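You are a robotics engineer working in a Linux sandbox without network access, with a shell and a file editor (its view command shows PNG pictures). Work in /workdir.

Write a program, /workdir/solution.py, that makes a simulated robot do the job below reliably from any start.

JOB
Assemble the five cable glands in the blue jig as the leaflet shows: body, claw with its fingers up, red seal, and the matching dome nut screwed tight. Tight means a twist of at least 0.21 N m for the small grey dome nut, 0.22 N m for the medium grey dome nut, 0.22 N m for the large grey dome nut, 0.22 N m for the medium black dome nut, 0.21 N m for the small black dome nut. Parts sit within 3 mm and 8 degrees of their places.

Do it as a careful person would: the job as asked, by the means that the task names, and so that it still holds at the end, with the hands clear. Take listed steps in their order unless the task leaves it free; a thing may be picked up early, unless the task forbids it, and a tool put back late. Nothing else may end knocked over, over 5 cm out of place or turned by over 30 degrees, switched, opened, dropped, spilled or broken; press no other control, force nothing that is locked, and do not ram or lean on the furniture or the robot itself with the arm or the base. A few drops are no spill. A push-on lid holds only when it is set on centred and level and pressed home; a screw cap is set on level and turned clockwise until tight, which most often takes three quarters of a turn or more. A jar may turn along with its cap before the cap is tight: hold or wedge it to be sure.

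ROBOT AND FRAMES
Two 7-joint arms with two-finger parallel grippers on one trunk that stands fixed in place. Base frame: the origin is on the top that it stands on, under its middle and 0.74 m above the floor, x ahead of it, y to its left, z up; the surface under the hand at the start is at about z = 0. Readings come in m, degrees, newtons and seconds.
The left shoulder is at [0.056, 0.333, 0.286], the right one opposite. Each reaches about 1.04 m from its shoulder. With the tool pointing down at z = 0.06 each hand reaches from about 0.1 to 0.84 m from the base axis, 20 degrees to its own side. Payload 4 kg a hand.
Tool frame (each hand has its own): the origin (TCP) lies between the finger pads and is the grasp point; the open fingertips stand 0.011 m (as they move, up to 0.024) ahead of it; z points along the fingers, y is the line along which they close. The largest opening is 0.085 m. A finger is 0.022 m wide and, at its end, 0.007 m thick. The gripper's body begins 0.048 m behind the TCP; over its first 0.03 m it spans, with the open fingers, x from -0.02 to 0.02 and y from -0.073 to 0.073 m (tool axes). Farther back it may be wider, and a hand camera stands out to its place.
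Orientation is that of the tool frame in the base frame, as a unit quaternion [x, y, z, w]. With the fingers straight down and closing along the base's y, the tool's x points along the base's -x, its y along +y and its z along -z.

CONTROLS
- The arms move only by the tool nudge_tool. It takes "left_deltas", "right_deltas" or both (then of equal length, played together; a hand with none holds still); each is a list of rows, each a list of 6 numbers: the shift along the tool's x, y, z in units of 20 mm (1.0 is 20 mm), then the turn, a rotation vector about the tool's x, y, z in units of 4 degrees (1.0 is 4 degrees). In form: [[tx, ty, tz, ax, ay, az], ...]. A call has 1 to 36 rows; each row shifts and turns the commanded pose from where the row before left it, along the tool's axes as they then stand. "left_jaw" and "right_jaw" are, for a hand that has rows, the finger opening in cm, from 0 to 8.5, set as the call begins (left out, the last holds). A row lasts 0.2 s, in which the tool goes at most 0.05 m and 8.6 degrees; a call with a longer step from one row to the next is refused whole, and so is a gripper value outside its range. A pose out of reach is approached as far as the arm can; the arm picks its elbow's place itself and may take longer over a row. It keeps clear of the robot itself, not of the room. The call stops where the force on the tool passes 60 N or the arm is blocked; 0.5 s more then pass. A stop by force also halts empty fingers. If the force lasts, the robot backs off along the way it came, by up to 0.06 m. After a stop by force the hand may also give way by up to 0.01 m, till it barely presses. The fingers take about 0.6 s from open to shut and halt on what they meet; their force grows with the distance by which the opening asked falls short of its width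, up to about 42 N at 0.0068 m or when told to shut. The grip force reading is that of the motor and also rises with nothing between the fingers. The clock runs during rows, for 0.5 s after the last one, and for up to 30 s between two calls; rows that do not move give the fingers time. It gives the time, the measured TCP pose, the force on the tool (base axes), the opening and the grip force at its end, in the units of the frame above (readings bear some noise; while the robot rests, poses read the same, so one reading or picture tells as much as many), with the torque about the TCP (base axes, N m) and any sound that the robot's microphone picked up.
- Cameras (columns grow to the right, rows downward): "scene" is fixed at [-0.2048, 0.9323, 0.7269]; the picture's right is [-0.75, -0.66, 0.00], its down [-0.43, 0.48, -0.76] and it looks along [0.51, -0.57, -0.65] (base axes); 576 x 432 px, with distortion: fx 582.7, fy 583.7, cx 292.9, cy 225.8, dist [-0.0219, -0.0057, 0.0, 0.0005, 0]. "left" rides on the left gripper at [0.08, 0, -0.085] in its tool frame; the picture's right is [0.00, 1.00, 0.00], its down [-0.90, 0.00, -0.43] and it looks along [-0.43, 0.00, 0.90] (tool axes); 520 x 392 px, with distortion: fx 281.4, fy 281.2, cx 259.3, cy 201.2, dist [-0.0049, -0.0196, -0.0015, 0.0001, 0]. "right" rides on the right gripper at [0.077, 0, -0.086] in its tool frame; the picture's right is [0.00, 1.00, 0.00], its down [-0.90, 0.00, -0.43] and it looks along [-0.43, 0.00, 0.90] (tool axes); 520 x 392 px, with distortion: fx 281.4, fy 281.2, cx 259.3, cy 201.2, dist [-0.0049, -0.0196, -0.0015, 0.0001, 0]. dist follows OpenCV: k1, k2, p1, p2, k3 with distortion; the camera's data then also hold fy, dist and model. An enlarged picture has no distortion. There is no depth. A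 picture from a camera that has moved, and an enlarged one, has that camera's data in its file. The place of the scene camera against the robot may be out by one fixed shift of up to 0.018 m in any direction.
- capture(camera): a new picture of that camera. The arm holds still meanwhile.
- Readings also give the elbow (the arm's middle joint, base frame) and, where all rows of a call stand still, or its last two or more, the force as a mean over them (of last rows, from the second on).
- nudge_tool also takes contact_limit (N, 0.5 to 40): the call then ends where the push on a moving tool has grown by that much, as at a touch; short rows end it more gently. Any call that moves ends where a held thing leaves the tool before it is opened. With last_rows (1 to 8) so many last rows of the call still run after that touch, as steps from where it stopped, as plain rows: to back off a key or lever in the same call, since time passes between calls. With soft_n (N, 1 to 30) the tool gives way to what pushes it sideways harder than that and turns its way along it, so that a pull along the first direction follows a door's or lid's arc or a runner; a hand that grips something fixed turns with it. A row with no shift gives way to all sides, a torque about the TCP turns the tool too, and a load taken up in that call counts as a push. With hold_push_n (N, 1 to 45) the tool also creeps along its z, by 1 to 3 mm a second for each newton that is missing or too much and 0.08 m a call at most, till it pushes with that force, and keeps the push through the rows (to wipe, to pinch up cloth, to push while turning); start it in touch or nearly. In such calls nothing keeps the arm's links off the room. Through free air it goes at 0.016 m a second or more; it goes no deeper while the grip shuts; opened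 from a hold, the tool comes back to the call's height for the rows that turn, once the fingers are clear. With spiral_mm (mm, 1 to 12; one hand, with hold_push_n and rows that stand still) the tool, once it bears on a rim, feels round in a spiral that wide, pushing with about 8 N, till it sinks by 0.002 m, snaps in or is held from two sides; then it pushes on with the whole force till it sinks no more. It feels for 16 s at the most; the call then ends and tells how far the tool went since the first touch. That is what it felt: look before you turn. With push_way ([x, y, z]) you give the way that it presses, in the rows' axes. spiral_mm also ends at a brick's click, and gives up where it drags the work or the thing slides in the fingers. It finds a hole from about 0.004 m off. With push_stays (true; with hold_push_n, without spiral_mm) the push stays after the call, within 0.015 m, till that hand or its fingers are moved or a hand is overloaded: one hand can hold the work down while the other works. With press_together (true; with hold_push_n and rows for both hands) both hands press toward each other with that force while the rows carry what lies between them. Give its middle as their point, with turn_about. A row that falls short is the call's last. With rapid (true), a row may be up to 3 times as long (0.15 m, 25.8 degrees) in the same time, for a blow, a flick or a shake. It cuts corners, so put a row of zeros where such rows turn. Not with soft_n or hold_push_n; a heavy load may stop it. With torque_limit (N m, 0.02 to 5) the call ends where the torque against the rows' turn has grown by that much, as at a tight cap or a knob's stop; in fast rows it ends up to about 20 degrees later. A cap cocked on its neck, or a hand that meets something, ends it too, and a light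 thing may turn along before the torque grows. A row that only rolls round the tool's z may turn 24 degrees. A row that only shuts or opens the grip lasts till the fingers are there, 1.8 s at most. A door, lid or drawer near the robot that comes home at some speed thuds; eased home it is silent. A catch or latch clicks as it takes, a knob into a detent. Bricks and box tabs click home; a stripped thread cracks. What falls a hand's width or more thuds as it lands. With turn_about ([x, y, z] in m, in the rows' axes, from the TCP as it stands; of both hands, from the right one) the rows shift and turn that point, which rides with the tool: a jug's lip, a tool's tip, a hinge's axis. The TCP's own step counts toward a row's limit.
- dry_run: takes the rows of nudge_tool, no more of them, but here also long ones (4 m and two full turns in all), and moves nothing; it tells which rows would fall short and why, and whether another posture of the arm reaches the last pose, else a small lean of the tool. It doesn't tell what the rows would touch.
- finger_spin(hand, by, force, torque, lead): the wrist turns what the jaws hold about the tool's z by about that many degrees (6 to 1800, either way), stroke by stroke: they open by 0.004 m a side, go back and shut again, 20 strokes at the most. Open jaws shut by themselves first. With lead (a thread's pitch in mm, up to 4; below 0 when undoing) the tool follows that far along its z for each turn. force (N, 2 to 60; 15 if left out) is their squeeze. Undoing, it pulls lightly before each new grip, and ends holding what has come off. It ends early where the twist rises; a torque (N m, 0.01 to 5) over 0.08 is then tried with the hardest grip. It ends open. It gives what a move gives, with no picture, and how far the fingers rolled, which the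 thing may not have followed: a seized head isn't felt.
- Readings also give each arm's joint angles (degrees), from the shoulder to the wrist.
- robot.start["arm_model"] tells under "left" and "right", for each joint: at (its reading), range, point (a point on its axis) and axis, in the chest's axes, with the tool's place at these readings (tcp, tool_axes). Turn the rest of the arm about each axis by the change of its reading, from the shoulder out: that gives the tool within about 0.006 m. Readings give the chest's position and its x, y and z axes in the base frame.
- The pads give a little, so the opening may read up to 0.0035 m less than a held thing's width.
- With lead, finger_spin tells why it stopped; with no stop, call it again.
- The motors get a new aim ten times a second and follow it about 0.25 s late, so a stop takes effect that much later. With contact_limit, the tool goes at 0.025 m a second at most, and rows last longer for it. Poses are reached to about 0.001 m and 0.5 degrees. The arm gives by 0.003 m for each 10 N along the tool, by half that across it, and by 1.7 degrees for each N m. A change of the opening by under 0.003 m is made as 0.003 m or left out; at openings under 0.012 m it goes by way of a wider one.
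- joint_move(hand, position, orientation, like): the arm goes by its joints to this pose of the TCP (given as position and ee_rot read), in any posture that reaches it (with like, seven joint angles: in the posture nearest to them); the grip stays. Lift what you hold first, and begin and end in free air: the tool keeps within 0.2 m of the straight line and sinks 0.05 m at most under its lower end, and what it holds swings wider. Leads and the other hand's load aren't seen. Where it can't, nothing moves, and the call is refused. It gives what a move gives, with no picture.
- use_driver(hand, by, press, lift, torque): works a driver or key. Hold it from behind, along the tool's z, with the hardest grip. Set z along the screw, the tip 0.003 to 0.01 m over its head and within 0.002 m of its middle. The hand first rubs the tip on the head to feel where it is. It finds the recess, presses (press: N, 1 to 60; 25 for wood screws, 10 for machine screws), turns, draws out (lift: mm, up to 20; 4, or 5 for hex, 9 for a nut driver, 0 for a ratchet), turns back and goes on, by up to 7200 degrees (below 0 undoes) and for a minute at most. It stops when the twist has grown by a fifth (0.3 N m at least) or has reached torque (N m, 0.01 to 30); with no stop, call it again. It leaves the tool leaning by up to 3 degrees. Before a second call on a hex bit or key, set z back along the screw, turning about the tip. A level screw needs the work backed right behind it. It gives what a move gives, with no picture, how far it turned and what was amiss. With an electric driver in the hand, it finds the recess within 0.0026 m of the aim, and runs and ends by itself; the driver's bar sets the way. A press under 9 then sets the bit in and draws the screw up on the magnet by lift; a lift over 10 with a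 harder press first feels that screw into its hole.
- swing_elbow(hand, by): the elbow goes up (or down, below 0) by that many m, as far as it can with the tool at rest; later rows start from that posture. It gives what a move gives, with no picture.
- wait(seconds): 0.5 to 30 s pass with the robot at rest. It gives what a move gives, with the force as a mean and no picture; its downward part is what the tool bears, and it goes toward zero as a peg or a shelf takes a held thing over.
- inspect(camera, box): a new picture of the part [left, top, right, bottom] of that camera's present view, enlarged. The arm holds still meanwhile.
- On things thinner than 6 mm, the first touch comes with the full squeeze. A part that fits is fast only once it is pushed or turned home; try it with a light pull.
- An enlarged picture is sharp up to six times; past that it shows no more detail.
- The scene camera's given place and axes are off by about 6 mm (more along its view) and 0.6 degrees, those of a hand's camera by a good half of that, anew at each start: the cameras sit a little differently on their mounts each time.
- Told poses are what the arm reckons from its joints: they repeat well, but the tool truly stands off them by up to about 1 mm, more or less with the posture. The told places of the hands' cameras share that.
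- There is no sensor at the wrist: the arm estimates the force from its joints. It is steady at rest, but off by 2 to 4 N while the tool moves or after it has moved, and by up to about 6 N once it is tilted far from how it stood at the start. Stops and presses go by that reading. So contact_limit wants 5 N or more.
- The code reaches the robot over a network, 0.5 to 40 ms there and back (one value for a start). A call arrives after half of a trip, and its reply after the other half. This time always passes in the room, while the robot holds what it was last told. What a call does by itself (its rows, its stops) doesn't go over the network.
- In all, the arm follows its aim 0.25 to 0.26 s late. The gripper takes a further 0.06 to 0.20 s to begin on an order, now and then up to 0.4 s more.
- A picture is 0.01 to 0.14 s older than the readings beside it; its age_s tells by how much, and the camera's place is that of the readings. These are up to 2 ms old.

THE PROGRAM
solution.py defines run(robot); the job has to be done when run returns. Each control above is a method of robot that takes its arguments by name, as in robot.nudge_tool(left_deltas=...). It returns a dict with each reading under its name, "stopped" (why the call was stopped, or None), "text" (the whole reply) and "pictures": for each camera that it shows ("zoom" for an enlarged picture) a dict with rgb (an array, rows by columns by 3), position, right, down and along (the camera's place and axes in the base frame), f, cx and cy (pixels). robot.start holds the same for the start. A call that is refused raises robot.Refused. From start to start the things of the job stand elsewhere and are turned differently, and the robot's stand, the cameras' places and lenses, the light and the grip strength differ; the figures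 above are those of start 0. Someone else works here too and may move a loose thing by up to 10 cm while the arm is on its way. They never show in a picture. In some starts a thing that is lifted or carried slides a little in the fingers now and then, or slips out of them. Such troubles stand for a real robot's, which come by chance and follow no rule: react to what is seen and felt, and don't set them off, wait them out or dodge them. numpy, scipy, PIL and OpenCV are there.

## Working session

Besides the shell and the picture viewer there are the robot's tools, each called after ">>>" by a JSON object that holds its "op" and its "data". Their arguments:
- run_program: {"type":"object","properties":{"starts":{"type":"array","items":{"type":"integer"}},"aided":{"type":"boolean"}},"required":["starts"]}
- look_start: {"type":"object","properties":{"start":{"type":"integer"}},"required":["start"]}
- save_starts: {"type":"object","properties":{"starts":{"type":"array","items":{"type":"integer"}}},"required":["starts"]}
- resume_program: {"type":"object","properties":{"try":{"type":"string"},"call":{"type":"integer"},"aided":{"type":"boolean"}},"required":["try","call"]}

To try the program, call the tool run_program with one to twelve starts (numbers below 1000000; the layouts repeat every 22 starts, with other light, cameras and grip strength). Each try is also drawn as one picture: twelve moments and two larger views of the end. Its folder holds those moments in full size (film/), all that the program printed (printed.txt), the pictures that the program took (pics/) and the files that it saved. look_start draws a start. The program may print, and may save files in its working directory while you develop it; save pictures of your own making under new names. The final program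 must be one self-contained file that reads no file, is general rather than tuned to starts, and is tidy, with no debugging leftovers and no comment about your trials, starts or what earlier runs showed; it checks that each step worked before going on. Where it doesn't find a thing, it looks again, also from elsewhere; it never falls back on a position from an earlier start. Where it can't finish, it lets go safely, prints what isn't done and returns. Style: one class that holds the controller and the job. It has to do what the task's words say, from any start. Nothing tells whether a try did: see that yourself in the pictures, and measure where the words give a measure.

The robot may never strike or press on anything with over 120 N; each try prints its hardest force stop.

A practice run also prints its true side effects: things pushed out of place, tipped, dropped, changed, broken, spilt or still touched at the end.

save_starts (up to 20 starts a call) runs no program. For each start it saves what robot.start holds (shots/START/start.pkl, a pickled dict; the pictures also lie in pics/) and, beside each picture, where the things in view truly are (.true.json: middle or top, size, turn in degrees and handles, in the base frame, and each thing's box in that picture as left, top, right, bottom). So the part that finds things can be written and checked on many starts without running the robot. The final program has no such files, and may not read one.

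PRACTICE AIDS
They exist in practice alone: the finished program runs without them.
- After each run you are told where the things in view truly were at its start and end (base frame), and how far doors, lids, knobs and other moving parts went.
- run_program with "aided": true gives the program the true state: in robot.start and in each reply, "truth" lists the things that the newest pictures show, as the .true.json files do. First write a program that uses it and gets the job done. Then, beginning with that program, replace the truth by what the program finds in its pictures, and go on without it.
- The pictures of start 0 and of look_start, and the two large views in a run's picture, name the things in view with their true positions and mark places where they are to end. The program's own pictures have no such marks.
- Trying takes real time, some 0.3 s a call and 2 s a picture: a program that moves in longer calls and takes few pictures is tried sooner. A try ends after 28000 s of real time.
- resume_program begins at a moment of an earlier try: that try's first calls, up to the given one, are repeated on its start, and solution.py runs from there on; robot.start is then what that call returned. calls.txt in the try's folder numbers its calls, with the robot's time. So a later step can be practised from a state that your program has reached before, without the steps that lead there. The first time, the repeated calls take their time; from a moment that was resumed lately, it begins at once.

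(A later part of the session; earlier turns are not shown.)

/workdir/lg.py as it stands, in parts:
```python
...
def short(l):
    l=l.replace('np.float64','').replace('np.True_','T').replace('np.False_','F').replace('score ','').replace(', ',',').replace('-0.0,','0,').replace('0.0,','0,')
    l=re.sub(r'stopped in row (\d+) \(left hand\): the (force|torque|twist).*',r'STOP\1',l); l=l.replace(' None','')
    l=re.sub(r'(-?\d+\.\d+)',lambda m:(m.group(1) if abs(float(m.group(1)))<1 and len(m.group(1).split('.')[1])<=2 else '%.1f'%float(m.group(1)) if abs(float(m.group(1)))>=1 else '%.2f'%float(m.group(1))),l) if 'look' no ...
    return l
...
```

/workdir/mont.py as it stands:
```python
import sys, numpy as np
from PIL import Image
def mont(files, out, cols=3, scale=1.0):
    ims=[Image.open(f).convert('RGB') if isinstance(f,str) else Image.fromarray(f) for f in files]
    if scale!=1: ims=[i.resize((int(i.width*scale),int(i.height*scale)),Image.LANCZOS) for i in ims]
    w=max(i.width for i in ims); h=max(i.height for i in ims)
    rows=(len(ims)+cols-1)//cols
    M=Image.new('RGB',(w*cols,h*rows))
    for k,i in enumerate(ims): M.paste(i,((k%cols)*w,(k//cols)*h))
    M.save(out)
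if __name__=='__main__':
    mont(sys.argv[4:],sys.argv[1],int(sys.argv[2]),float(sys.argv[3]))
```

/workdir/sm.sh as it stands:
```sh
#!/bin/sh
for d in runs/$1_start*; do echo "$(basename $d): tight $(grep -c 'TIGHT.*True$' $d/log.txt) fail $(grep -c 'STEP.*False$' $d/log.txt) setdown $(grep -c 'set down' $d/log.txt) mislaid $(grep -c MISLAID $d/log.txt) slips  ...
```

>>> {"op": "run_program", "data": {"starts": [60,61,62,63,64,65,66,67,68,69,70,71]}}

```text
start 60: the program ran to its end; ended at 1258 s after 817 calls; force stops 0; side effects: none; picture: runs/031_start60/film.png
truly, at the start (base frame, m): small grey gland body middle [0.525, -0.01, 0.015], turned -26.0 degrees; small seal middle [0.05, 0.238, 0.008], turned -38.0 degrees; medium grey gland body middle [0.493, 0.547, 0.015], turned -78.0 degrees; medium claw middle [0.241, 0.567, 0.009], turned 122.0 degrees; medium seal middle [0.151, 0.26, 0.008], turned -61.0 degrees; large grey gland body middle [0.172, 0.474, 0.015], turned -54.0 degrees; large claw middle [0.167, 0.381, 0.009], turned -51.0 degrees; large seal middle [0.09, 0.166, 0.008], turned 147.0 degrees; medium black gland body middle [0.392, 0.492, 0.015], turned -122.0 degrees; medium claw middle [0.38, 0.219, 0.009], turned -30.0 degrees; medium seal middle [0.139, 0.317, 0.008], turned -119.0 degrees; small black gland body middle [0.431, 0.031, 0.015], turned 48.0 degrees; small claw middle [0.205, 0.317, 0.009], turned -39.0 degrees; small seal middle [0.121, 0.079, 0.008], turned -8.0 degrees; small grey dome nut middle [0.325, 0.501, 0.012], turned 92.0 degrees; medium grey dome nut middle [0.436, 0.111, 0.012], turned -60.0 degrees
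truly, at the end (base frame, m): small grey gland body middle [0.292, 0.449, 0.021], turned -92.0 degrees; small claw middle [0.292, 0.449, 0.035], turned 78.0 degrees; small seal middle [0.293, 0.141, 0.04], turned 10.0 degrees; medium grey gland body middle [0.292, 0.372, 0.021], turned -151.0 degrees; medium seal middle [0.292, 0.373, 0.04], turned -10.0 degrees; large grey gland body middle [0.292, 0.295, 0.021], turned -91.0 degrees; large claw middle [0.293, 0.295, 0.035], turned -72.0 degrees; large seal middle [0.292, 0.296, 0.04], turned -139.0 degrees; medium black gland body middle [0.292, 0.218, 0.021], turned -150.0 degrees; medium claw middle [0.291, 0.373, 0.035], turned -8.0 degrees; medium seal middle [0.292, 0.219, 0.04], turned -104.0 degrees; small black gland body middle [0.292, 0.141, 0.021], turned 28.0 degrees; small seal middle [0.292, 0.448, 0.04], turned 94.0 degrees; small grey dome nut middle [0.292, 0.449, 0.04], turned 19.0 degrees; medium grey dome nut middle [0.292, 0.372, 0.04], turned 8.0 degrees; large grey dome nut middle [0.292, 0.295, 0.04], turned -134.0 degrees
All five glands are assembled and tight.

start 61: the program ran to its end; ended at 1913 s after 1117 calls; force stops 0; side effects: none; picture: runs/031_start61/film.png
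truly, at the start (base frame, m): small grey gland body middle [0.377, 0.271, 0.015], turned -90.0 degrees; small claw middle [0.108, 0.729, 0.009], turned 5.0 degrees; small seal middle [0.177, 0.527, 0.008], turned 156.0 degrees; medium grey gland body middle [0.217, 0.689, 0.015], turned -48.0 degrees; medium claw middle [0.105, 0.662, 0.009], turned -92.0 degrees; medium seal middle [0.128, 0.525, 0.008], turned -35.0 degrees; large grey gland body middle [0.357, 0.476, 0.015], turned 92.0 degrees; large claw middle [0.292, 0.748, 0.009], turned 143.0 degrees; medium black gland body middle [0.43, 0.569, 0.015], turned -65.0 degrees; medium claw middle [0.134, 0.4, 0.009], turned -71.0 degrees; medium seal middle [0.176, 0.451, 0.008], turned -178.0 degrees; small black gland body middle [0.2, 0.358, 0.015], turned -120.0 degrees; small claw middle [0.445, 0.761, 0.009], turned 95.0 degrees; small seal middle [0.198, 0.266, 0.008], turned 124.0 degrees; small grey dome nut middle [0.362, 0.731, 0.012], turned -90.0 degrees; medium grey dome nut middle [0.376, 0.378, 0.012], turned -139.0 degrees
truly, at the end (base frame, m): small grey gland body middle [0.292, 0.649, 0.021], turned -33.0 degrees; small seal middle [0.168, 0.478, 0.014], turned -28.0 degrees; medium grey gland body middle [0.356, 0.534, 0.031], turned -168.0 degrees; medium seal middle [0.355, 0.532, 0.012], turned 164.0 degrees; large grey gland body middle [0.292, 0.495, 0.021], turned 90.0 degrees; large seal middle [0.291, 0.494, 0.04], turned 134.0 degrees; medium black gland body middle [0.231, 0.378, 0.023], turned -153.0 degrees; medium claw middle [0.229, 0.392, 0.022], turned -152.0 degrees; medium seal middle [0.228, 0.397, 0.021], turned 15.0 degrees; small black gland body middle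 [0.153, 0.461, 0.017], turned -42.0 degrees; small claw middle [0.165, 0.474, 0.015], turned 120.0 degrees; small seal middle [0.29, 0.649, 0.04], turned -156.0 degrees; small grey dome nut middle [0.292, 0.649, 0.04], turned -133.0 degrees; medium grey dome nut middle [0.356, 0.534, 0.012], turned -119.0 degrees; large grey dome nut middle [0.292, 0.495, 0.04], turned -145.0 degrees; medium black dome nut middle [0.227, 0.397, 0.022], turned -168.0 degrees
Not done: the small black gland lacks its seal, nut.

start 62: the program ran to its end; ended at 1435 s after 896 calls; force stops 0; side effects: none; picture: runs/031_start62/film.png
truly, at the start (base frame, m): small grey gland body middle [0.19, 0.515, 0.015], turned -20.0 degrees; small claw middle [0.205, 0.575, 0.009], turned -175.0 degrees; medium grey gland body middle [0.132, 0.692, 0.015], turned -99.0 degrees; medium claw middle [0.146, 0.315, 0.009], turned -132.0 degrees; medium seal middle [0.095, 0.632, 0.008], turned -153.0 degrees; large grey gland body middle [0.352, 0.604, 0.015], turned -98.0 degrees; large claw middle [0.249, 0.747, 0.009], turned -170.0 degrees; large seal middle [0.211, 0.312, 0.008], turned 155.0 degrees; medium black gland body middle [0.107, 0.445, 0.015], turned 21.0 degrees; medium claw middle [0.429, 0.768, 0.009], turned -167.0 degrees; medium seal middle [0.438, 0.194, 0.008], turned -146.0 degrees; small black gland body middle [0.372, 0.502, 0.015], turned 154.0 degrees; small claw middle [0.182, 0.376, 0.009], turned 142.0 degrees; small seal middle [0.359, 0.333, 0.008], turned -63.0 degrees; small grey dome nut middle [0.445, 0.627, 0.012], turned -70.0 degrees; medium grey dome nut middle [0.515, 0.211, 0.012], turned -93.0 degrees
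truly, at the end (base frame, m): small grey gland body middle [0.292, 0.649, 0.021], turned -32.0 degrees; small seal middle [0.292, 0.34, 0.04], turned 82.0 degrees; medium grey gland body middle [0.292, 0.572, 0.021], turned -151.0 degrees; medium claw middle [0.291, 0.418, 0.035], turned 14.0 degrees; medium seal middle [0.291, 0.418, 0.04], turned 138.0 degrees; large grey gland body middle [0.292, 0.495, 0.021], turned -90.0 degrees; large seal middle [0.292, 0.494, 0.04], turned -158.0 degrees; medium black gland body middle [0.292, 0.418, 0.021], turned -31.0 degrees; medium claw middle [0.291, 0.571, 0.035], turned 167.0 degrees; medium seal middle [0.292, 0.571, 0.04], turned -109.0 degrees; small black gland body middle [0.292, 0.341, 0.021], turned 148.0 degrees; small claw middle [0.292, 0.649, 0.035], turned 174.0 degrees; small seal middle [0.292, 0.649, 0.04], turned -16.0 degrees; small grey dome nut middle [0.292, 0.649, 0.04], turned -76.0 degrees; medium grey dome nut middle [0.292, 0.572, 0.04], turned 40.0 degrees; large grey dome nut middle [0.292, 0.495, 0.04], turned 30.0 degrees
All five glands are assembled and tight.

start 63: the program ran to its end; ended at 1196 s after 813 calls; force stops 0; side effects: none; picture: runs/031_start63/film.png
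truly, at the start (base frame, m): small grey gland body middle [0.393, 0.659, 0.015], turned 155.0 degrees; small claw middle [0.202, 0.682, 0.009], turned -46.0 degrees; small seal middle [0.368, 0.415, 0.008], turned 139.0 degrees; medium grey gland body middle [0.353, 0.582, 0.015], turned 174.0 degrees; medium claw middle [0.375, 0.778, 0.009], turned 130.0 degrees; medium seal middle [0.438, 0.276, 0.008], turned 101.0 degrees; large grey gland body middle [0.418, 0.571, 0.015], turned 1.0 degrees; large claw middle [0.078, 0.712, 0.009], turned -140.0 degrees; large seal middle [0.058, 0.582, 0.008], turned 112.0 degrees; medium black gland body middle [0.216, 0.433, 0.015], turned -138.0 degrees; medium claw middle [0.277, 0.781, 0.009], turned -67.0 degrees; medium seal middle [0.374, 0.264, 0.008], turned -152.0 degrees; small black gland body middle [0.166, 0.308, 0.015], turned -72.0 degrees; small claw middle [0.096, 0.651, 0.009], turned 118.0 degrees; small seal middle [0.306, 0.246, 0.008], turned -18.0 degrees; small grey dome nut middle [0.379, 0.487, 0.012], turned 169.0 degrees
truly, at the end (base frame, m): small grey gland body middle [0.292, 0.649, 0.021], turned 148.0 degrees; small claw middle [0.293, 0.649, 0.035], turned 60.0 degrees; small seal middle [0.293, 0.649, 0.04], turned 166.0 degrees; medium grey gland body middle [0.292, 0.572, 0.021], turned 149.0 degrees; medium seal middle [0.292, 0.419, 0.04], turned 128.0 degrees; large grey gland body middle [0.292, 0.495, 0.021], turned 31.0 degrees; large seal middle [0.293, 0.494, 0.04], turned 51.0 degrees; medium black gland body middle [0.292, 0.418, 0.021], turned -151.0 degrees; medium seal middle [0.292, 0.571, 0.04], turned -103.0 degrees; small black gland body middle [0.292,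 0.341, 0.021], turned -93.0 degrees; small seal middle [0.293, 0.341, 0.04], turned 6.0 degrees; small grey dome nut middle [0.292, 0.649, 0.04], turned 164.0 degrees; medium grey dome nut middle [0.292, 0.572, 0.04], turned 96.0 degrees; large grey dome nut middle [0.292, 0.495, 0.04], turned 155.0 degrees; medium black dome nut middle [0.292, 0.418, 0.04], turned -89.0 degrees; small black dome nut middle [0.292, 0.341, 0.04], turned 78.0 degrees
All five glands are assembled and tight.

start 64: the program ran to its end; ended at 1087 s after 746 calls; force stops 0; side effects: none; picture: runs/031_start64/film.png
truly, at the start (base frame, m): small grey gland body middle [0.376, 0.405, 0.015], turned 78.0 degrees; small claw middle [0.105, 0.702, 0.009], turned -155.0 degrees; small seal middle [0.367, 0.301, 0.008], turned 138.0 degrees; medium grey gland body middle [0.402, 0.644, 0.015], turned -2.0 degrees; medium claw middle [0.135, 0.587, 0.009], turned -84.0 degrees; medium seal middle [0.417, 0.276, 0.008], turned -107.0 degrees; large grey gland body middle [0.128, 0.517, 0.015], turned -74.0 degrees; large claw middle [0.054, 0.56, 0.009], turned 179.0 degrees; large seal middle [0.142, 0.284, 0.008], turned -115.0 degrees; medium black gland body middle [0.198, 0.615, 0.015], turned -86.0 degrees; medium claw middle [0.197, 0.359, 0.009], turned 122.0 degrees; medium seal middle [0.205, 0.551, 0.008], turned -172.0 degrees; small black gland body middle [0.402, 0.54, 0.015], turned -167.0 degrees; small claw middle [0.21, 0.436, 0.009], turned -16.0 degrees; small seal middle [0.161, 0.412, 0.008], turned 142.0 degrees; small grey dome nut middle [0.393, 0.74, 0.012], turned 94.0 degrees
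truly, at the end (base frame, m): small grey gland body middle [0.292, 0.649, 0.021], turned 88.0 degrees; small claw middle [0.292, 0.649, 0.035], turned 167.0 degrees; small seal middle [0.291, 0.34, 0.04], turned 135.0 degrees; medium grey gland body middle [0.292, 0.572, 0.021], turned 29.0 degrees; medium claw middle [0.293, 0.419, 0.035], turned -150.0 degrees; medium seal middle [0.293, 0.418, 0.04], turned -84.0 degrees; large grey gland body middle [0.292, 0.495, 0.021], turned -90.0 degrees; large seal middle [0.292, 0.495, 0.04], turned 72.0 degrees; medium black gland body middle [0.292, 0.418, 0.021], turned -151.0 degrees; medium claw middle [0.293, 0.572, 0.035], turned 142.0 degrees; small black gland body middle [0.292, 0.341, 0.021], turned -151.0 degrees; small claw middle [0.291, 0.34, 0.035], turned -61.0 degrees; small seal middle [0.292, 0.649, 0.04], turned 161.0 degrees; small grey dome nut middle [0.292, 0.649, 0.04], turned 41.0 degrees; medium grey dome nut middle [0.292, 0.572, 0.04], turned 97.0 degrees; large grey dome nut middle [0.292, 0.495, 0.04], turned -151.0 degrees
All five glands are assembled and tight.

start 65: the program ran to its end; ended at 1125 s after 745 calls; force stops 0; side effects: none; picture: runs/031_start65/film.png
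truly, at the start (base frame, m): small grey gland body middle [0.215, 0.618, 0.015], turned 47.0 degrees; small claw middle [0.489, 0.738, 0.009], turned -109.0 degrees; small seal middle [0.368, 0.353, 0.008], turned 113.0 degrees; medium grey gland body middle [0.409, 0.666, 0.015], turned 82.0 degrees; medium claw middle [0.163, 0.331, 0.009], turned 71.0 degrees; medium seal middle [0.114, 0.207, 0.008], turned -72.0 degrees; large grey gland body middle [0.369, 0.463, 0.015], turned 15.0 degrees; large claw middle [0.034, 0.722, 0.009], turned 47.0 degrees; large seal middle [0.129, 0.544, 0.008], turned -16.0 degrees; medium black gland body middle [0.386, 0.784, 0.015], turned 140.0 degrees; medium claw middle [0.113, 0.647, 0.009], turned 161.0 degrees; small black gland body middle [0.51, 0.229, 0.015], turned -119.0 degrees; small claw middle [0.044, 0.662, 0.009], turned 139.0 degrees; small seal middle [0.141, 0.152, 0.008], turned 24.0 degrees; small grey dome nut middle [0.253, 0.774, 0.012], turned 147.0 degrees; medium grey dome nut middle [0.427, 0.36, 0.012], turned 143.0 degrees
truly, at the end (base frame, m): small claw middle [0.292, 0.649, 0.035], turned -150.0 degrees; small seal middle [0.292, 0.341, 0.04], turned 93.0 degrees; medium grey gland body middle [0.292, 0.572, 0.021], turned 90.0 degrees; medium claw middle [0.293, 0.418, 0.035], turned -46.0 degrees; medium seal middle [0.293, 0.572, 0.04], turned 48.0 degrees; large grey gland body middle [0.292, 0.495, 0.021], turned 29.0 degrees; large claw middle [0.292, 0.495, 0.035], turned -17.0 degrees; large seal middle [0.293, 0.496, 0.04], turned -65.0 degrees; medium black gland body middle [0.292, 0.418, 0.021], turned 89.0 degrees; medium claw middle [0.293, 0.572, 0.035], turned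 129.0 degrees; medium seal middle [0.293, 0.419, 0.04], turned 1.0 degrees; small black gland body middle [0.292, 0.341, 0.021], turned -32.0 degrees; small seal middle [0.291, 0.649, 0.04], turned 135.0 degrees; medium grey dome nut middle [0.292, 0.572, 0.04], turned 172.0 degrees; large grey dome nut middle [0.292, 0.495, 0.04], turned -149.0 degrees; medium black dome nut middle [0.292, 0.418, 0.04], turned -107.0 degrees
All five glands are assembled and tight.

start 66: the program ran to its end; ended at 1133 s after 752 calls; force stops 0; side effects: none; picture: runs/031_start66/film.png
truly, at the start (base frame, m): small grey gland body middle [0.185, 0.403, 0.015], turned 48.0 degrees; small claw middle [0.1, 0.531, 0.009], turned -14.0 degrees; small seal middle [0.131, 0.148, 0.008], turned -72.0 degrees; medium grey gland body middle [0.169, 0.605, 0.015], turned -150.0 degrees; medium claw middle [0.456, 0.448, 0.009], turned 67.0 degrees; medium seal middle [0.114, 0.261, 0.008], turned 128.0 degrees; large grey gland body middle [0.386, 0.438, 0.015], turned -180.0 degrees; large claw middle [0.376, 0.592, 0.009], turned 58.0 degrees; large seal middle [0.175, 0.47, 0.008], turned -10.0 degrees; medium black gland body middle [0.08, 0.443, 0.015], turned -177.0 degrees; medium claw middle [0.391, 0.68, 0.009], turned -180.0 degrees; medium seal middle [0.29, 0.676, 0.008], turned 175.0 degrees; small black gland body middle [0.356, 0.16, 0.015], turned 173.0 degrees; small claw middle [0.473, 0.585, 0.009], turned 82.0 degrees; small seal middle [0.399, 0.256, 0.008], turned 162.0 degrees; small grey dome nut middle [0.423, 0.501, 0.012], turned -88.0 degrees
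truly, at the end (base frame, m): small grey gland body middle [0.292, 0.549, 0.021], turned 88.0 degrees; small seal middle [0.292, 0.241, 0.04], turned -24.0 degrees; medium grey gland body middle [0.292, 0.472, 0.021], turned 150.0 degrees; medium claw middle [0.293, 0.473, 0.035], turned 80.0 degrees; medium seal middle [0.292, 0.319, 0.04], turned 162.0 degrees; large grey gland body middle [0.292, 0.395, 0.021], turned 151.0 degrees; large seal middle [0.292, 0.395, 0.04], turned -37.0 degrees; medium black gland body middle [0.292, 0.318, 0.021], turned 89.0 degrees; medium claw middle [0.292, 0.319, 0.035], turned 117.0 degrees; medium seal middle [0.293, 0.473, 0.04], turned 138.0 degrees; small black gland body middle [0.292, 0.241, 0.021], turned -151.0 degrees; small seal middle [0.293, 0.549, 0.04], turned -149.0 degrees; small grey dome nut middle [0.292, 0.549, 0.04], turned -91.0 degrees; medium grey dome nut middle [0.292, 0.472, 0.04], turned -157.0 degrees; large grey dome nut middle [0.292, 0.395, 0.04], turned -107.0 degrees; medium black dome nut middle [0.292, 0.318, 0.04], turned -178.0 degrees
All five glands are assembled and tight.

start 67: the program ran to its end; ended at 1157 s after 787 calls; force stops 0; side effects: none; picture: runs/031_start67/film.png
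truly, at the start (base frame, m): small grey gland body middle [0.442, 0.634, 0.015], turned -70.0 degrees; small claw middle [0.463, 0.709, 0.009], turned -36.0 degrees; small seal middle [0.464, 0.174, 0.008], turned -141.0 degrees; medium grey gland body middle [0.448, 0.459, 0.015], turned 59.0 degrees; medium claw middle [0.316, 0.686, 0.009], turned -162.0 degrees; medium seal middle [0.339, 0.207, 0.008], turned 51.0 degrees; large grey gland body middle [0.356, 0.438, 0.015], turned -131.0 degrees; large claw middle [0.137, 0.709, 0.009], turned 145.0 degrees; medium black gland body middle [0.15, 0.389, 0.015], turned -127.0 degrees; medium claw middle [0.432, 0.533, 0.009], turned -58.0 degrees; medium seal middle [0.197, 0.582, 0.008], turned -16.0 degrees; small black gland body middle [0.564, 0.203, 0.015], turned 42.0 degrees; small claw middle [0.384, 0.733, 0.009], turned 94.0 degrees; small seal middle [0.047, 0.439, 0.008], turned 5.0 degrees; small grey dome nut middle [0.088, 0.628, 0.012], turned 166.0 degrees; medium grey dome nut middle [0.438, 0.233, 0.012], turned -19.0 degrees
truly, at the end (base frame, m): small grey gland body middle [0.292, 0.599, 0.021], turned -31.0 degrees; small claw middle [0.292, 0.6, 0.035], turned -43.0 degrees; small seal middle [0.291, 0.291, 0.04], turned -144.0 degrees; medium grey gland body middle [0.292, 0.522, 0.021], turned 90.0 degrees; medium seal middle [0.291, 0.368, 0.04], turned 67.0 degrees; large grey gland body middle [0.292, 0.445, 0.021], turned -150.0 degrees; large claw middle [0.291, 0.445, 0.035], turned 82.0 degrees; large seal middle [0.291, 0.446, 0.04], turned 3.0 degrees; medium black gland body middle [0.292, 0.368, 0.021], turned -152.0 degrees; medium claw middle [0.292, 0.522, 0.035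], turned -51.0 degrees; medium seal middle [0.292, 0.522, 0.04], turned -40.0 degrees; small black gland body middle [0.292, 0.291, 0.021], turned 148.0 degrees; small grey dome nut middle [0.292, 0.599, 0.04], turned 94.0 degrees; medium grey dome nut middle [0.292, 0.522, 0.04], turned -12.0 degrees; large grey dome nut middle [0.292, 0.445, 0.04], turned -144.0 degrees; medium black dome nut middle [0.292, 0.368, 0.04], turned 76.0 degrees
All five glands are assembled and tight.

start 68: the program ran to its end; ended at 1073 s after 749 calls; force stops 0; side effects: none; picture: runs/031_start68/film.png
truly, at the start (base frame, m): small grey gland body middle [0.366, 0.384, 0.015], turned 6.0 degrees; small claw middle [0.008, 0.718, 0.009], turned -51.0 degrees; small seal middle [0.4, 0.281, 0.008], turned -27.0 degrees; medium grey gland body middle [0.44, 0.641, 0.015], turned 142.0 degrees; medium claw middle [0.151, 0.284, 0.009], turned 169.0 degrees; medium seal middle [0.364, 0.642, 0.008], turned 103.0 degrees; large grey gland body middle [0.352, 0.542, 0.015], turned -147.0 degrees; large claw middle [0.113, 0.482, 0.009], turned 64.0 degrees; large seal middle [0.194, 0.436, 0.008], turned -129.0 degrees; medium black gland body middle [0.119, 0.582, 0.015], turned -172.0 degrees; medium claw middle [0.096, 0.66, 0.009], turned 176.0 degrees; medium seal middle [0.198, 0.526, 0.008], turned 67.0 degrees; small black gland body middle [0.238, 0.281, 0.015], turned 5.0 degrees; small claw middle [0.185, 0.617, 0.009], turned -113.0 degrees; small seal middle [0.379, 0.327, 0.008], turned 106.0 degrees; small grey dome nut middle [0.164, 0.742, 0.012], turned 119.0 degrees
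truly, at the end (base frame, m): small grey gland body middle [0.292, 0.649, 0.021], turned 28.0 degrees; small seal middle [0.293, 0.649, 0.04], turned 27.0 degrees; medium grey gland body middle [0.292, 0.572, 0.021], turned 148.0 degrees; medium claw middle [0.293, 0.418, 0.035], turned -122.0 degrees; medium seal middle [0.292, 0.571, 0.04], turned 96.0 degrees; large grey gland body middle [0.292, 0.495, 0.021], turned -151.0 degrees; large claw middle [0.292, 0.495, 0.035], turned 17.0 degrees; large seal middle [0.293, 0.495, 0.04], turned -148.0 degrees; medium black gland body middle [0.292, 0.418, 0.021], turned 150.0 degrees; medium seal middle [0.294, 0.419, 0.04], turned 30.0 degrees; small black gland body middle [0.292, 0.341, 0.021], turned 27.0 degrees; small claw middle [0.293, 0.649, 0.035], turned -139.0 degrees; small seal middle [0.293, 0.341, 0.04], turned 90.0 degrees; small grey dome nut middle [0.292, 0.649, 0.04], turned 38.0 degrees; medium grey dome nut middle [0.292, 0.572, 0.04], turned 163.0 degrees; large grey dome nut middle [0.292, 0.495, 0.04], turned -150.0 degrees
All five glands are assembled and tight.

start 69: the program ran to its end; ended at 1247 s after 833 calls; force stops 0; side effects: none; picture: runs/031_start69/film.png
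truly, at the start (base frame, m): small grey gland body middle [0.38, 0.223, 0.015], turned -176.0 degrees; small claw middle [0.348, 0.504, 0.009], turned -126.0 degrees; small seal middle [0.38, 0.079, 0.008], turned -103.0 degrees; medium grey gland body middle [0.281, 0.548, 0.015], turned -95.0 degrees; medium claw middle [0.123, 0.269, 0.009], turned -20.0 degrees; medium seal middle [0.186, 0.248, 0.008], turned -133.0 degrees; large grey gland body middle [0.174, 0.375, 0.015], turned -130.0 degrees; large claw middle [0.403, 0.555, 0.009], turned 66.0 degrees; large seal middle [0.042, 0.117, 0.008], turned -137.0 degrees; medium black gland body middle [0.377, 0.4, 0.015], turned -158.0 degrees; medium seal middle [0.169, 0.165, 0.008], turned 108.0 degrees; small black gland body middle [0.401, 0.161, 0.015], turned 150.0 degrees; small claw middle [0.193, 0.101, 0.009], turned -27.0 degrees; small seal middle [0.42, 0.018, 0.008], turned 133.0 degrees; small grey dome nut middle [0.455, 0.37, 0.012], turned -77.0 degrees; medium grey dome nut middle [0.491, 0.021, 0.012], turned 32.0 degrees
truly, at the end (base frame, m): small grey gland body middle [0.292, 0.449, 0.021], turned -152.0 degrees; small seal middle [0.291, 0.142, 0.04], turned -110.0 degrees; medium grey gland body middle [0.292, 0.372, 0.021], turned -151.0 degrees; medium claw middle [0.291, 0.219, 0.035], turned 12.0 degrees; medium seal middle [0.291, 0.372, 0.04], turned -99.0 degrees; large grey gland body middle [0.292, 0.295, 0.021], turned -150.0 degrees; large claw middle [0.292, 0.295, 0.035], turned 19.0 degrees; large seal middle [0.291, 0.295, 0.04], turned -127.0 degrees; medium black gland body middle [0.292, 0.218, 0.021], turned 149.0 degrees; medium claw middle [0.292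, 0.372, 0.035], turned -132.0 degrees; medium seal middle [0.291, 0.219, 0.04], turned 133.0 degrees; small black gland body middle [0.292, 0.141, 0.021], turned 147.0 degrees; small claw middle [0.292, 0.142, 0.035], turned -20.0 degrees; small seal middle [0.291, 0.449, 0.04], turned -172.0 degrees; small grey dome nut middle [0.292, 0.449, 0.04], turned -38.0 degrees; medium grey dome nut middle [0.292, 0.372, 0.04], turned 133.0 degrees
All five glands are assembled and tight.

start 70: the program ran to its end; ended at 1106 s after 723 calls; force stops 0; side effects: none; picture: runs/031_start70/film.png
truly, at the start (base frame, m): small grey gland body middle [0.337, 0.148, 0.015], turned 3.0 degrees; small claw middle [0.179, 0.649, 0.009], turned -40.0 degrees; small seal middle [0.192, 0.223, 0.008], turned -51.0 degrees; medium grey gland body middle [0.414, 0.598, 0.015], turned 90.0 degrees; medium claw middle [0.33, 0.639, 0.009], turned -120.0 degrees; medium seal middle [0.15, 0.383, 0.008], turned 143.0 degrees; large grey gland body middle [0.387, 0.366, 0.015], turned -63.0 degrees; large claw middle [0.403, 0.677, 0.009], turned -1.0 degrees; large seal middle [0.441, 0.181, 0.008], turned -5.0 degrees; medium black gland body middle [0.365, 0.517, 0.015], turned -12.0 degrees; medium claw middle [0.172, 0.458, 0.009], turned -4.0 degrees; medium seal middle [0.122, 0.605, 0.008], turned -88.0 degrees; small black gland body middle [0.366, 0.251, 0.015], turned 174.0 degrees; small claw middle [0.174, 0.526, 0.009], turned -31.0 degrees; small seal middle [0.413, 0.117, 0.008], turned -81.0 degrees; small grey dome nut middle [0.205, 0.301, 0.012], turned -102.0 degrees
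truly, at the end (base frame, m): small grey gland body middle [0.292, 0.549, 0.021], turned 88.0 degrees; small claw middle [0.291, 0.241, 0.035], turned -135.0 degrees; small seal middle [0.291, 0.241, 0.04], turned -47.0 degrees; medium grey gland body middle [0.292, 0.472, 0.021], turned 88.0 degrees; medium claw middle [0.293, 0.472, 0.035], turned -146.0 degrees; medium seal middle [0.29, 0.318, 0.04], turned 90.0 degrees; large grey gland body middle [0.292, 0.395, 0.021], turned -30.0 degrees; large seal middle [0.29, 0.395, 0.04], turned 20.0 degrees; medium black gland body middle [0.292, 0.318, 0.021], turned -31.0 degrees; medium claw middle [0.291, 0.318, 0.035], turned -64.0 degrees; medium seal middle [0.293, 0.472, 0.04], turned -146.0 degrees; small black gland body middle [0.292, 0.241, 0.021], turned 149.0 degrees; small claw middle [0.291, 0.549, 0.035], turned -53.0 degrees; small seal middle [0.29, 0.549, 0.04], turned -18.0 degrees; small grey dome nut middle [0.292, 0.549, 0.04], turned -94.0 degrees; medium grey dome nut middle [0.292, 0.472, 0.04], turned -91.0 degrees
All five glands are assembled and tight.

start 71: the program ran to its end; ended at 1156 s after 769 calls; force stops 0; side effects: none; picture: runs/031_start71/film.png
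truly, at the start (base frame, m): small grey gland body middle [0.201, 0.55, 0.015], turned 137.0 degrees; small claw middle [0.127, 0.529, 0.009], turned 69.0 degrees; small seal middle [0.14, 0.391, 0.008], turned -35.0 degrees; medium grey gland body middle [0.345, 0.753, 0.015], turned 25.0 degrees; medium claw middle [0.394, 0.337, 0.009], turned -119.0 degrees; medium seal middle [0.092, 0.681, 0.008], turned -85.0 degrees; large grey gland body middle [0.364, 0.511, 0.015], turned 77.0 degrees; large claw middle [0.115, 0.618, 0.009], turned 96.0 degrees; large seal middle [0.348, 0.267, 0.008], turned 135.0 degrees; medium black gland body middle [0.379, 0.631, 0.015], turned -90.0 degrees; medium claw middle [0.152, 0.7, 0.009], turned 58.0 degrees; small black gland body middle [0.209, 0.268, 0.015], turned -86.0 degrees; small claw middle [0.143, 0.183, 0.009], turned -101.0 degrees; small seal middle [0.195, 0.355, 0.008], turned 120.0 degrees; small grey dome nut middle [0.449, 0.679, 0.012], turned -87.0 degrees; medium grey dome nut middle [0.425, 0.27, 0.012], turned -56.0 degrees
truly, at the end (base frame, m): small grey gland body middle [0.292, 0.649, 0.021], turned 149.0 degrees; small claw middle [0.292, 0.649, 0.035], turned 43.0 degrees; small seal middle [0.291, 0.341, 0.04], turned -67.0 degrees; medium grey gland body middle [0.292, 0.572, 0.021], turned 28.0 degrees; medium claw middle [0.291, 0.417, 0.035], turned -114.0 degrees; medium seal middle [0.291, 0.571, 0.04], turned -134.0 degrees; large grey gland body middle [0.292, 0.495, 0.021], turned 90.0 degrees; large claw middle [0.292, 0.496, 0.035], turned 47.0 degrees; large seal middle [0.292, 0.496, 0.04], turned 177.0 degrees; medium black gland body middle [0.292, 0.418, 0.021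], turned -91.0 degrees; medium claw middle [0.291, 0.571, 0.035], turned 26.0 degrees; medium seal middle [0.29, 0.417, 0.04], turned -170.0 degrees; small black gland body middle [0.292, 0.341, 0.021], turned -91.0 degrees; small claw middle [0.291, 0.341, 0.035], turned -55.0 degrees; small seal middle [0.292, 0.649, 0.04], turned 153.0 degrees; small grey dome nut middle [0.292, 0.649, 0.04], turned -136.0 degrees
All five glands are assembled and tight.
```

```bash
cd /workdir; ./sm.sh 031; grep -h -E "STOP|REFUSED|CRASH" runs/031_*/log.txt | cut -c1-200 | head -20; grep -n -v -E "lower left .* None|track 0\.[789]. 0\.|hover|refine|carry|aside|  grip|plan|look|turn .*None|settle|seated .* 0\.[6789]. \[|adjust" runs/031_start61/log.txt | sed 's/np.float64//g' | cut -c1-200 | awk '/TIGHT/{f=1} f' | head -90
```

```text
031_start60: tight 5 fail 5 setdown 5 mislaid 0 slips 0 rescue 0 t 1257
031_start61: tight 4 fail 7 setdown 38 mislaid 11 slips 4 rescue 8 t 1910
031_start62: tight 5 fail 7 setdown 10 mislaid 7 slips 5 rescue 3 t 1434
031_start63: tight 5 fail 7 setdown 6 mislaid 3 slips 2 rescue 1 t 1194
031_start64: tight 5 fail 2 setdown 2 mislaid 0 slips 0 rescue 0 t 1086
031_start65: tight 5 fail 2 setdown 2 mislaid 0 slips 0 rescue 0 t 1124
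031_start66: tight 5 fail 3 setdown 2 mislaid 1 slips 0 rescue 0 t 1132
031_start67: tight 5 fail 3 setdown 3 mislaid 0 slips 0 rescue 0 t 1155
031_start68: tight 5 fail 3 setdown 2 mislaid 0 slips 0 rescue 0 t 1072
031_start69: tight 5 fail 5 setdown 5 mislaid 0 slips 0 rescue 0 t 1245
031_start70: tight 5 fail 1 setdown 1 mislaid 0 slips 0 rescue 0 t 1104
031_start71: tight 5 fail 4 setdown 3 mislaid 1 slips 0 rescue 0 t 1155
192   STOP stopped in row 1 (left hand): it sank and bears again, or is held from two sides; the commanded pose is now the measured one [0.1, -1.0, -0.4] [0.294, 0.341, 0.051]
454   STOP stopped in row 1 (left hand): it sank and bears again, or is held from two sides; the commanded pose is now the measured one [-0.3, -1.3, 2.0] [0.296, 0.342, 0.061]
472   STOP stopped in row 8 (left hand): the held thing left the tool; the commanded pose is now the measured one [-1.3, 0.3, 0.4] [0.241, 0.392, 0.097]
1195   STOP stopped in row 3 (left hand): the held thing left the tool; the commanded pose is now the measured one [-1.4, -0.2, 0.3] [0.461, 0.435, 0.103]
468   STOP stopped in row 4 (left hand): the held thing left the tool; the commanded pose is now the measured one [0.4, 0.8, 1.1] [0.246, 0.521, 0.094]
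530   STOP stopped in row 3 (left hand): the held thing left the tool; the commanded pose is now the measured one [-2.2, 0.2, 0.3] [0.296, 0.341, 0.095]
957   STOP stopped in row 6 (left hand): the held thing left the tool; the commanded pose is now the measured one [-1.1, 0.8, 0.5] [0.332, 0.44, 0.09]
364   STOP stopped in row 5 (left hand): the held thing left the tool; the commanded pose is now the measured one [-1.9, -0.5, -0.4] [0.257, 0.601, 0.091]
138   STOP stopped in row 1 (left hand): it sank and bears again, or is held from two sides; the commanded pose is now the measured one [-0.2, 0.9, -1.1] [0.296, 0.421, 0.048]
330:629 TIGHT 2 False True
344:650 STEP nut 1 False True
345:650   stroke ((2.2353802684618493), 0, (105.17553212138557), 180)
360:743   turn 1470 w 0.0 z 0.3 [1.85, 0.14] [-2.0, -0.7, -0.9] 0.03 stopped in row 5 (left hand): the torque
361:747   turn 1475 w 0.4 z 0.3 [1.15, -0.06] [-1.7, -0.9, -1.3] -0.01 stopped in row 4 (left hand): the torque
363:750 TIGHT 1 False True
377:775 STEP nut 1 True True
378:775   stroke ((2.5000354725665934), 0, (134.61644429827646), 180)
392:866   turn 1472 w 0.4 z 0.8 [0.78, 1.39] [-1.5, -0.5, -0.1] 0.0 stopped in row 5 (left hand): the torque
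393:870   turn 1475 w 0.4 z 0.8 [0.778, 0.493] [-0.9, -1.1, -0.5] -0.14 stopped in row 3 (left hand): the torque
395:873 TIGHT 1 True True
409:892 STEP nut 0 False True
410:892   stroke ((2.048415812807786), 0, (119.54318701642825), 180)
423:983   turn 1480 w 0.2 z 0.2 [1.07, 0.64] [-0.9, 0.1, 0.9] 0.07 stopped in row 6 (left hand): the torque
424:987   turn 1483 w 0.2 z 0.5 [0.865, 0.238] [-1.4, 0.0, -0.8] 0.06 stopped in row 3 (left hand): the torque
426:990 TIGHT 0 False True
437:1012   lower left 6.2 [-0.357, 0.18] [-1.8, 0.9, -0.6] stopped in row 5 (left hand): the force on the tool changed by as much as was asked; the commanded pose now lies on the row's line, as far al
438:1012   track 0.79 4.1 off [-0.543, -0.107, 0.252] [2.43, -0.0, 2.86] [0.0, -0.75, 0.0] w -0.2
440:1012   set down [0.402, 0.344, 0.033] tilt 0 lean -11 0.4
443:1018   lower left 27.8 [-0.17, 0.046] [-0.8, -0.5, 0.7] stopped in row 12 (left hand): the force on the tool changed by as much as was asked; the commanded pose now lies on the row's line, as far 
446:1018   set down [0.403, 0.435, 0.033] tilt 0 lean -11 0.3
449:1023   lower left 28.0 [-0.53, -0.059] [-0.6, -0.8, 1.0] stopped in row 12 (left hand): the force on the tool changed by as much as was asked; the commanded pose now lies on the row's line, as far
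452:1023   set down [0.403, 0.525, 0.033] tilt 0 lean -11 0.3
455:1029   lower left 27.9 [-0.239, 0.041] [-1.2, -0.2, -0.2] stopped in row 12 (left hand): the force on the tool changed by as much as was asked; the commanded pose now lies on the row's line, as fa
458:1029   set down [0.402, 0.616, 0.033] tilt 0 lean -11 0.3
461:1034   lower left 27.9 [-1.1, 0.19] [-0.8, -1.7, 1.0] stopped in row 12 (left hand): the force on the tool changed by as much as was asked; the commanded pose now lies on the row's line, as far al
464:1034   set down [0.403, 0.706, 0.033] tilt 0 lean -11 0.3
467:1040   lower left 27.8 [-1.6, -0.21] [-0.9, -0.7, 0.2] stopped in row 13 (left hand): the force on the tool changed by as much as was asked; the commanded pose now lies on the row's line, as far a
470:1040   set down [0.192, 0.736, 0.033] tilt 0 lean -11 0.7
473:1046   lower left 27.8 [-1.47, -0.86] [-1.5, -0.7, 1.2] stopped in row 12 (left hand): the force on the tool changed by as much as was asked; the commanded pose now lies on the row's line, as far 
475:1048   MISLAID nut 0 [0.189, 0.734, 0.027] None
476:1048 STEP nut 0 True False
477:1050   close [([0.189, 0.734, 0.026], 0, 0.88), ([0.19, 0.736, 0.06], 168, 0.52), ([0.188, 0.73, 0.029], 24, 0.52)]
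478:1057   close [([0.189, 0.734, 0.027], 0, 0.86), ([0.197, 0.736, 0.03], 30, 0.47), ([0.189, 0.735, 0.043], 161, 0.42)]
479:1057   pinned [0.189, 0.734, 0.027] tilt 0 0.86 low 27.3
480:1057   rescue ('0.06', 0.033, 0.047, 0, [0.0, -0.0, 0.031])
484:1072   set down [0.131, 0.675, 0.03] tilt 0 lean -0 0.4
487:1077   lower left 27.8 [-0.158, 0.33] [-0.5, -1.5, 0.1] stopped in row 11 (left hand): the force on the tool changed by as much as was asked; the commanded pose now lies on the row's line, as far 
490:1077   set down [0.071, 0.735, 0.03] tilt 0 lean -0 0.3
493:1082   lower left 27.9 [-0.431, -0.142] [-0.7, -0.2, 1.3] stopped in row 12 (left hand): the force on the tool changed by as much as was asked; the commanded pose now lies on the row's line, as fa
496:1082   set down [0.071, 0.615, 0.03] tilt 0 lean -0 0.5
499:1088   lower left 27.9 [0.215, 0.358] [-1.7, -0.1, 0.9] stopped in row 11 (left hand): the force on the tool changed by as much as was asked; the commanded pose now lies on the row's line, as far 
502:1088   set down [0.161, 0.585, 0.03] tilt 0 lean -0 0.7
505:1093   lower left 27.9 [0.086, 0.076] [-0.4, -1.4, 0.9] stopped in row 11 (left hand): the force on the tool changed by as much as was asked; the commanded pose now lies on the row's line, as far 
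508:1093   set down [0.191, 0.645, 0.03] tilt 0 lean -0 1.1
511:1098   lower left 27.9 [-0.087, 0.213] [-1.3, -0.7, 0.3] stopped in row 12 (left hand): the force on the tool changed by as much as was asked; the commanded pose now lies on the row's line, as far
514:1098   set down [0.401, 0.254, 0.03] tilt 0 lean -0 1.4
516:1103   track 0.34 13.8 off [-0.25, 0.97, 0.52] [5.03, 0.0, -6.74] [0.0, 20.15, 0.0] w 0.0
517:1107   lower left 20.3 [-1.1, -0.7] [-1.4, -1.2, 0.8] stopped in row 14 (left hand): the force on the tool changed by as much as was asked; the commanded pose now lies on the row's line, as far al
518:1107   track 0.33 13.7 off [-0.75, 1.68, 0.08] [4.52, -0.0, -6.48] [0.0, 20.95, 0.0] w 0.0
519:1109   MISLAID nut 0 [0.399, 0.253, 0.02] None
520:1111   close [([0.418, 0.247, 0.026], 1, 0.79), ([0.425, 0.247, 0.027], 24, 0.54), ([0.419, 0.241, 0.027], 23, 0.5)]
521:1118   close [([0.418, 0.247, 0.027], 1, 0.78), ([0.419, 0.247, 0.042], 170, 0.45), ([0.419, 0.241, 0.028], 23, 0.45)]
522:1118   pinned [0.418, 0.247, 0.027] tilt 1 0.78 low 26.8
523:1118   rescue ('0.23', 0.033, 0.047, 1, [-0.0, 0.0, 0.031])
527:1134   set down [0.46, 0.194, 0.031] tilt 0 lean 0 0.4
530:1139   lower left 27.4 [0.741, 0.62] [-2.6, -0.8, 1.3] stopped in row 12 (left hand): the force on the tool changed by as much as was asked; the commanded pose now lies on the row's line, as far a
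533:1139   set down [0.37, 0.194, 0.031] tilt 0 lean 0 1.3
536:1144   lower left 27.5 [0.641, 0.41] [-1.8, -0.5, 0.3] stopped in row 12 (left hand): the force on the tool changed by as much as was asked; the commanded pose now lies on the row's line, as far a
539:1144   set down [0.46, 0.255, 0.03] tilt 0 lean 1 1.7
542:1150   lower left 27.7 [0.9, 0.365] [-1.1, -0.3, 0.3] stopped in row 12 (left hand): the force on the tool changed by as much as was asked; the commanded pose now lies on the row's line, as far al
545:1150   set down [0.46, 0.315, 0.03] tilt 0 lean 1 1.8
548:1155   lower left 27.7 [0.827, 0.365] [-1.6, -0.3, 0.4] stopped in row 12 (left hand): the force on the tool changed by as much as was asked; the commanded pose now lies on the row's line, as far 
551:1155   set down [0.461, 0.374, 0.03] tilt 0 lean 1 1.7
554:1162   lower left 27.9 [0.814, 0.651] [-1.5, -0.4, 1.4] stopped in row 12 (left hand): the force on the tool changed by as much as was asked; the commanded pose now lies on the row's line, as far 
557:1162   set down [0.461, 0.434, 0.03] tilt 0 lean 1 1.7
560:1167   lower left 27.8 [0.641, 0.551] [-0.9, -0.4, 0.4] stopped in row 12 (left hand): the force on the tool changed by as much as was asked; the commanded pose now lies on the row's line, as far 
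562:1169   MISLAID nut 0 [0.461, 0.435, 0.027] None
563:1170   close [([0.461, 0.435, 0.025], 1, 0.73), ([0.462, 0.436, 0.057], 169, 0.49), ([0.466, 0.439, 0.029], 22, 0.46)]
564:1177   close [([0.461, 0.435, 0.028], 0, 0.73), ([0.467, 0.43, 0.029], 28, 0.41), ([0.461, 0.435, 0.043], 173, 0.38)]
565:1177   pinned [0.461, 0.435, 0.028] tilt 0 0.73 low 27.6
566:1177   rescue ('0.12', 0.033, 0.047, 1, [-0.0, 0.0, 0.031])
569:1195   STOP stopped in row 3 (left hand): the held thing left the tool; the commanded pose is now the measured one [-1.4, -0.2, 0.3] [0.461, 0.435, 0.103]
570:1195   MISLAID nut 0 [0.462, 0.435, 0.072] stopped in row 3 (left hand): the held thing left the tool; the commanded pose is now the measured one
571:1196   close [([0.461, 0.433, 0.025], 1, 0.82), ([0.466, 0.433, 0.053], 158, 0.53), ([0.459, 0.441, 0.007], 23, 0.51)]
572:1204   close [([0.461, 0.433, 0.028], 1, 0.74), ([0.461, 0.442, 0.023], 31, 0.35), ([0.466, 0.433, 0.052], 158, 0.34)]
573:1204   pinned [0.461, 0.433, 0.028] tilt 1 0.74 low 27.4
574:1204   rescue ('0.23', 0.033, 0.047, 0, [0.0, -0.0, 0.031])
578:1217   set down [0.461, 0.494, 0.031] tilt 0 lean -0 1.8
581:1222   lower left 27.9 [0.18, -0.216] [-1.4, -2.4, 0.3] stopped in row 12 (left hand): the force on the tool changed by as much as was asked; the commanded pose now lies on the row's line, as far 
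584:1222   set down [0.461, 0.554, 0.031] tilt 0 lean -0 1.7
587:1227   lower left 27.9 [-0.493, -0.016] [-1.6, 0.1, 0.2] stopped in row 12 (left hand): the force on the tool changed by as much as was asked; the commanded pose now lies on the row's line, as far
590:1227   set down [0.462, 0.734, 0.031] tilt 0 lean -0 1.6
593:1233   lower left 28.0 [-0.011, -0.416] [-0.5, -0.3, 0.9] stopped in row 12 (left hand): the force on the tool changed by as much as was asked; the commanded pose now lies on the row's line, as fa
596:1233   set down [0.461, 0.674, 0.031] tilt 0 lean -0 1.6
599:1238   lower left 28.1 [-1.04, -1.02] [-2.1, -0.1, 0.9] stopped in row 12 (left hand): the force on the tool changed by as much as was asked; the commanded pose now lies on the row's line, as far 
602:1238   set down [0.461, 0.614, 0.031] tilt 0 lean -0 1.6
605:1242   lower left 27.9 [-1.27, -0.72] [-1.3, -0.5, 0.8] stopped in row 11 (left hand): the force on the tool changed by as much as was asked; the commanded pose now lies on the row's line, as far 
608:1242   set down [0.342, 0.735, 0.031] tilt 0 lean -0 2.0
611:1248   lower left 27.9 [-1.14, -0.87] [-2.2, -0.3, -0.1] stopped in row 12 (left hand): the force on the tool changed by as much as was asked; the commanded pose now lies on the row's line, as far
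```

```bash
cd /workdir && sed -n 427,441p runs/031_start61/log.txt | sed 's/np.float64//g' | cut -c1-210; echo; grep -n -E "MISLAID|RECOVERED|STEP|pinned|TIGHT" runs/031_start61/log.txt | awk -F'[: ]' '$2>1240' | cut -c1-120; cat pl.py
```

```text
997 look nut 0 [0.443, 0.231] nut0b:0.76 slant 2
997   refine nut 0.76 [-0.151, -0.201] off [-0.155, 0.343, -0.147]
997   plan ('0.38', 0.014, np.True_, -12)
1000   hover 0.77 [-0.351, 0.077] off [-0.105, 0.51, -0.032]
1003   lower left 0.3 [-0.529, 0.088] [-1.1, -0.6, 0.8] None
1005   grip -0.2 21.7 0.61 [-0.707, -0.163]
1006   carry 0 1 9 gap 0.016
1009   track 0.82 0.2 off [-0.802, -0.028, 0.137]
1009   aside 14
1009   refine body 0.71 [-0.081, -0.109] off [-0.735, -0.101, 0.092]
1012   lower left 6.2 [-0.357, 0.18] [-1.8, 0.9, -0.6] stopped in row 5 (left hand): the force on the tool changed by as much as was asked; the commanded pose now lies on the row's line, as far along as the too
1012   track 0.79 4.1 off [-0.543, -0.107, 0.252] [2.43, -0.0, 2.86] [0.0, -0.75, 0.0] w -0.2
1012   carry 0 1 4 gap 0.023
1012   set down [0.402, 0.344, 0.033] tilt 0 lean -11 0.4
1012   carry 0 1 4 gap 0.023

613:1250   MISLAID nut 0 [0.34, 0.734, 0.027] None
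616:1259   pinned [0.339, 0.734, 0.028] tilt 0 0.86 low 27.5
656:1313   MISLAID nut 0 [0.191, 0.523, 0.004] None
659:1323   pinned [0.182, 0.506, 0.018] tilt 91 0.71 low 0.8
693:1387   MISLAID nut 0 [0.15, 0.442, 0.077] None
696:1403   pinned [0.16, 0.469, 0.017] tilt 91 0.74 low -0.1
700:1413   pinned [0.16, 0.47, 0.018] tilt 92 0.70 low 0.9
703:1421   MISLAID seal 0 [0.289, 0.341, 0.032] None
709:1443   pinned [0.358, 0.531, 0.051] tilt 169 0.49 low 33.6
714:1464   pinned [0.36, 0.531, 0.048] tilt 155 0.41 low 29.5
720:1496   pinned [0.36, 0.531, 0.047] tilt 158 0.39 low 28.7
731:1599   MISLAID seal 0 [0.291, 0.341, 0.0] None
732:1599 STEP seal 0 True False
738:1627   pinned [0.359, 0.531, 0.051] tilt 166 0.47 low 32.8
759:1807   MISLAID seal 0 [0.291, 0.341, 0.0] None
760:1807 STEP seal 0 True False
766:1833   pinned [0.356, 0.531, 0.044] tilt 170 0.46 low 26.3
771:1860   pinned [0.36, 0.532, 0.049] tilt 156 0.42 low 30.5
import sys,glob
from mont import mont
def pics(run):
    T=[float(l.split()[1]) for l in open(f'/workdir/runs/{run}/calls.txt') if l.split()[-1] in('inspect','capture')]
    F=[f for f in sorted(glob.glob(f'/workdir/runs/{run}/pics/*.png'),key=lambda f:int(f.split('/')[-1].split('_')[0])) if '/000_' not in f]
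    return list(zip(T,F))
if __name__=='__main__':
    run=sys.argv[1]; sel=[]
    for r in sys.argv[2].split(','):
        t0,t1=map(float,r.split('-')); sel+=[(t,f) for t,f in pics(run) if t0<=t<=t1]
    print([(t,f.split('/')[-1][:-4]) for t,f in sel])
    mont([f for _,f in sel],'/tmp/m.png',int(sys.argv[3]) if len(sys.argv)>3 else 4,float(sys.argv[4]) if len(sys.argv)>4 else 0.8)
```

```bash
cd /workdir && python3 pl.py 031_start61 1004-1016,1056-1058 3 0.8
```

```text
[(1004.8, '751_zoom'), (1008.6, '754_zoom'), (1008.6, '755_zoom'), (1012.3, '759_zoom'), (1014.7, '761_zoom'), (1057.2, '790_zoom')]
```

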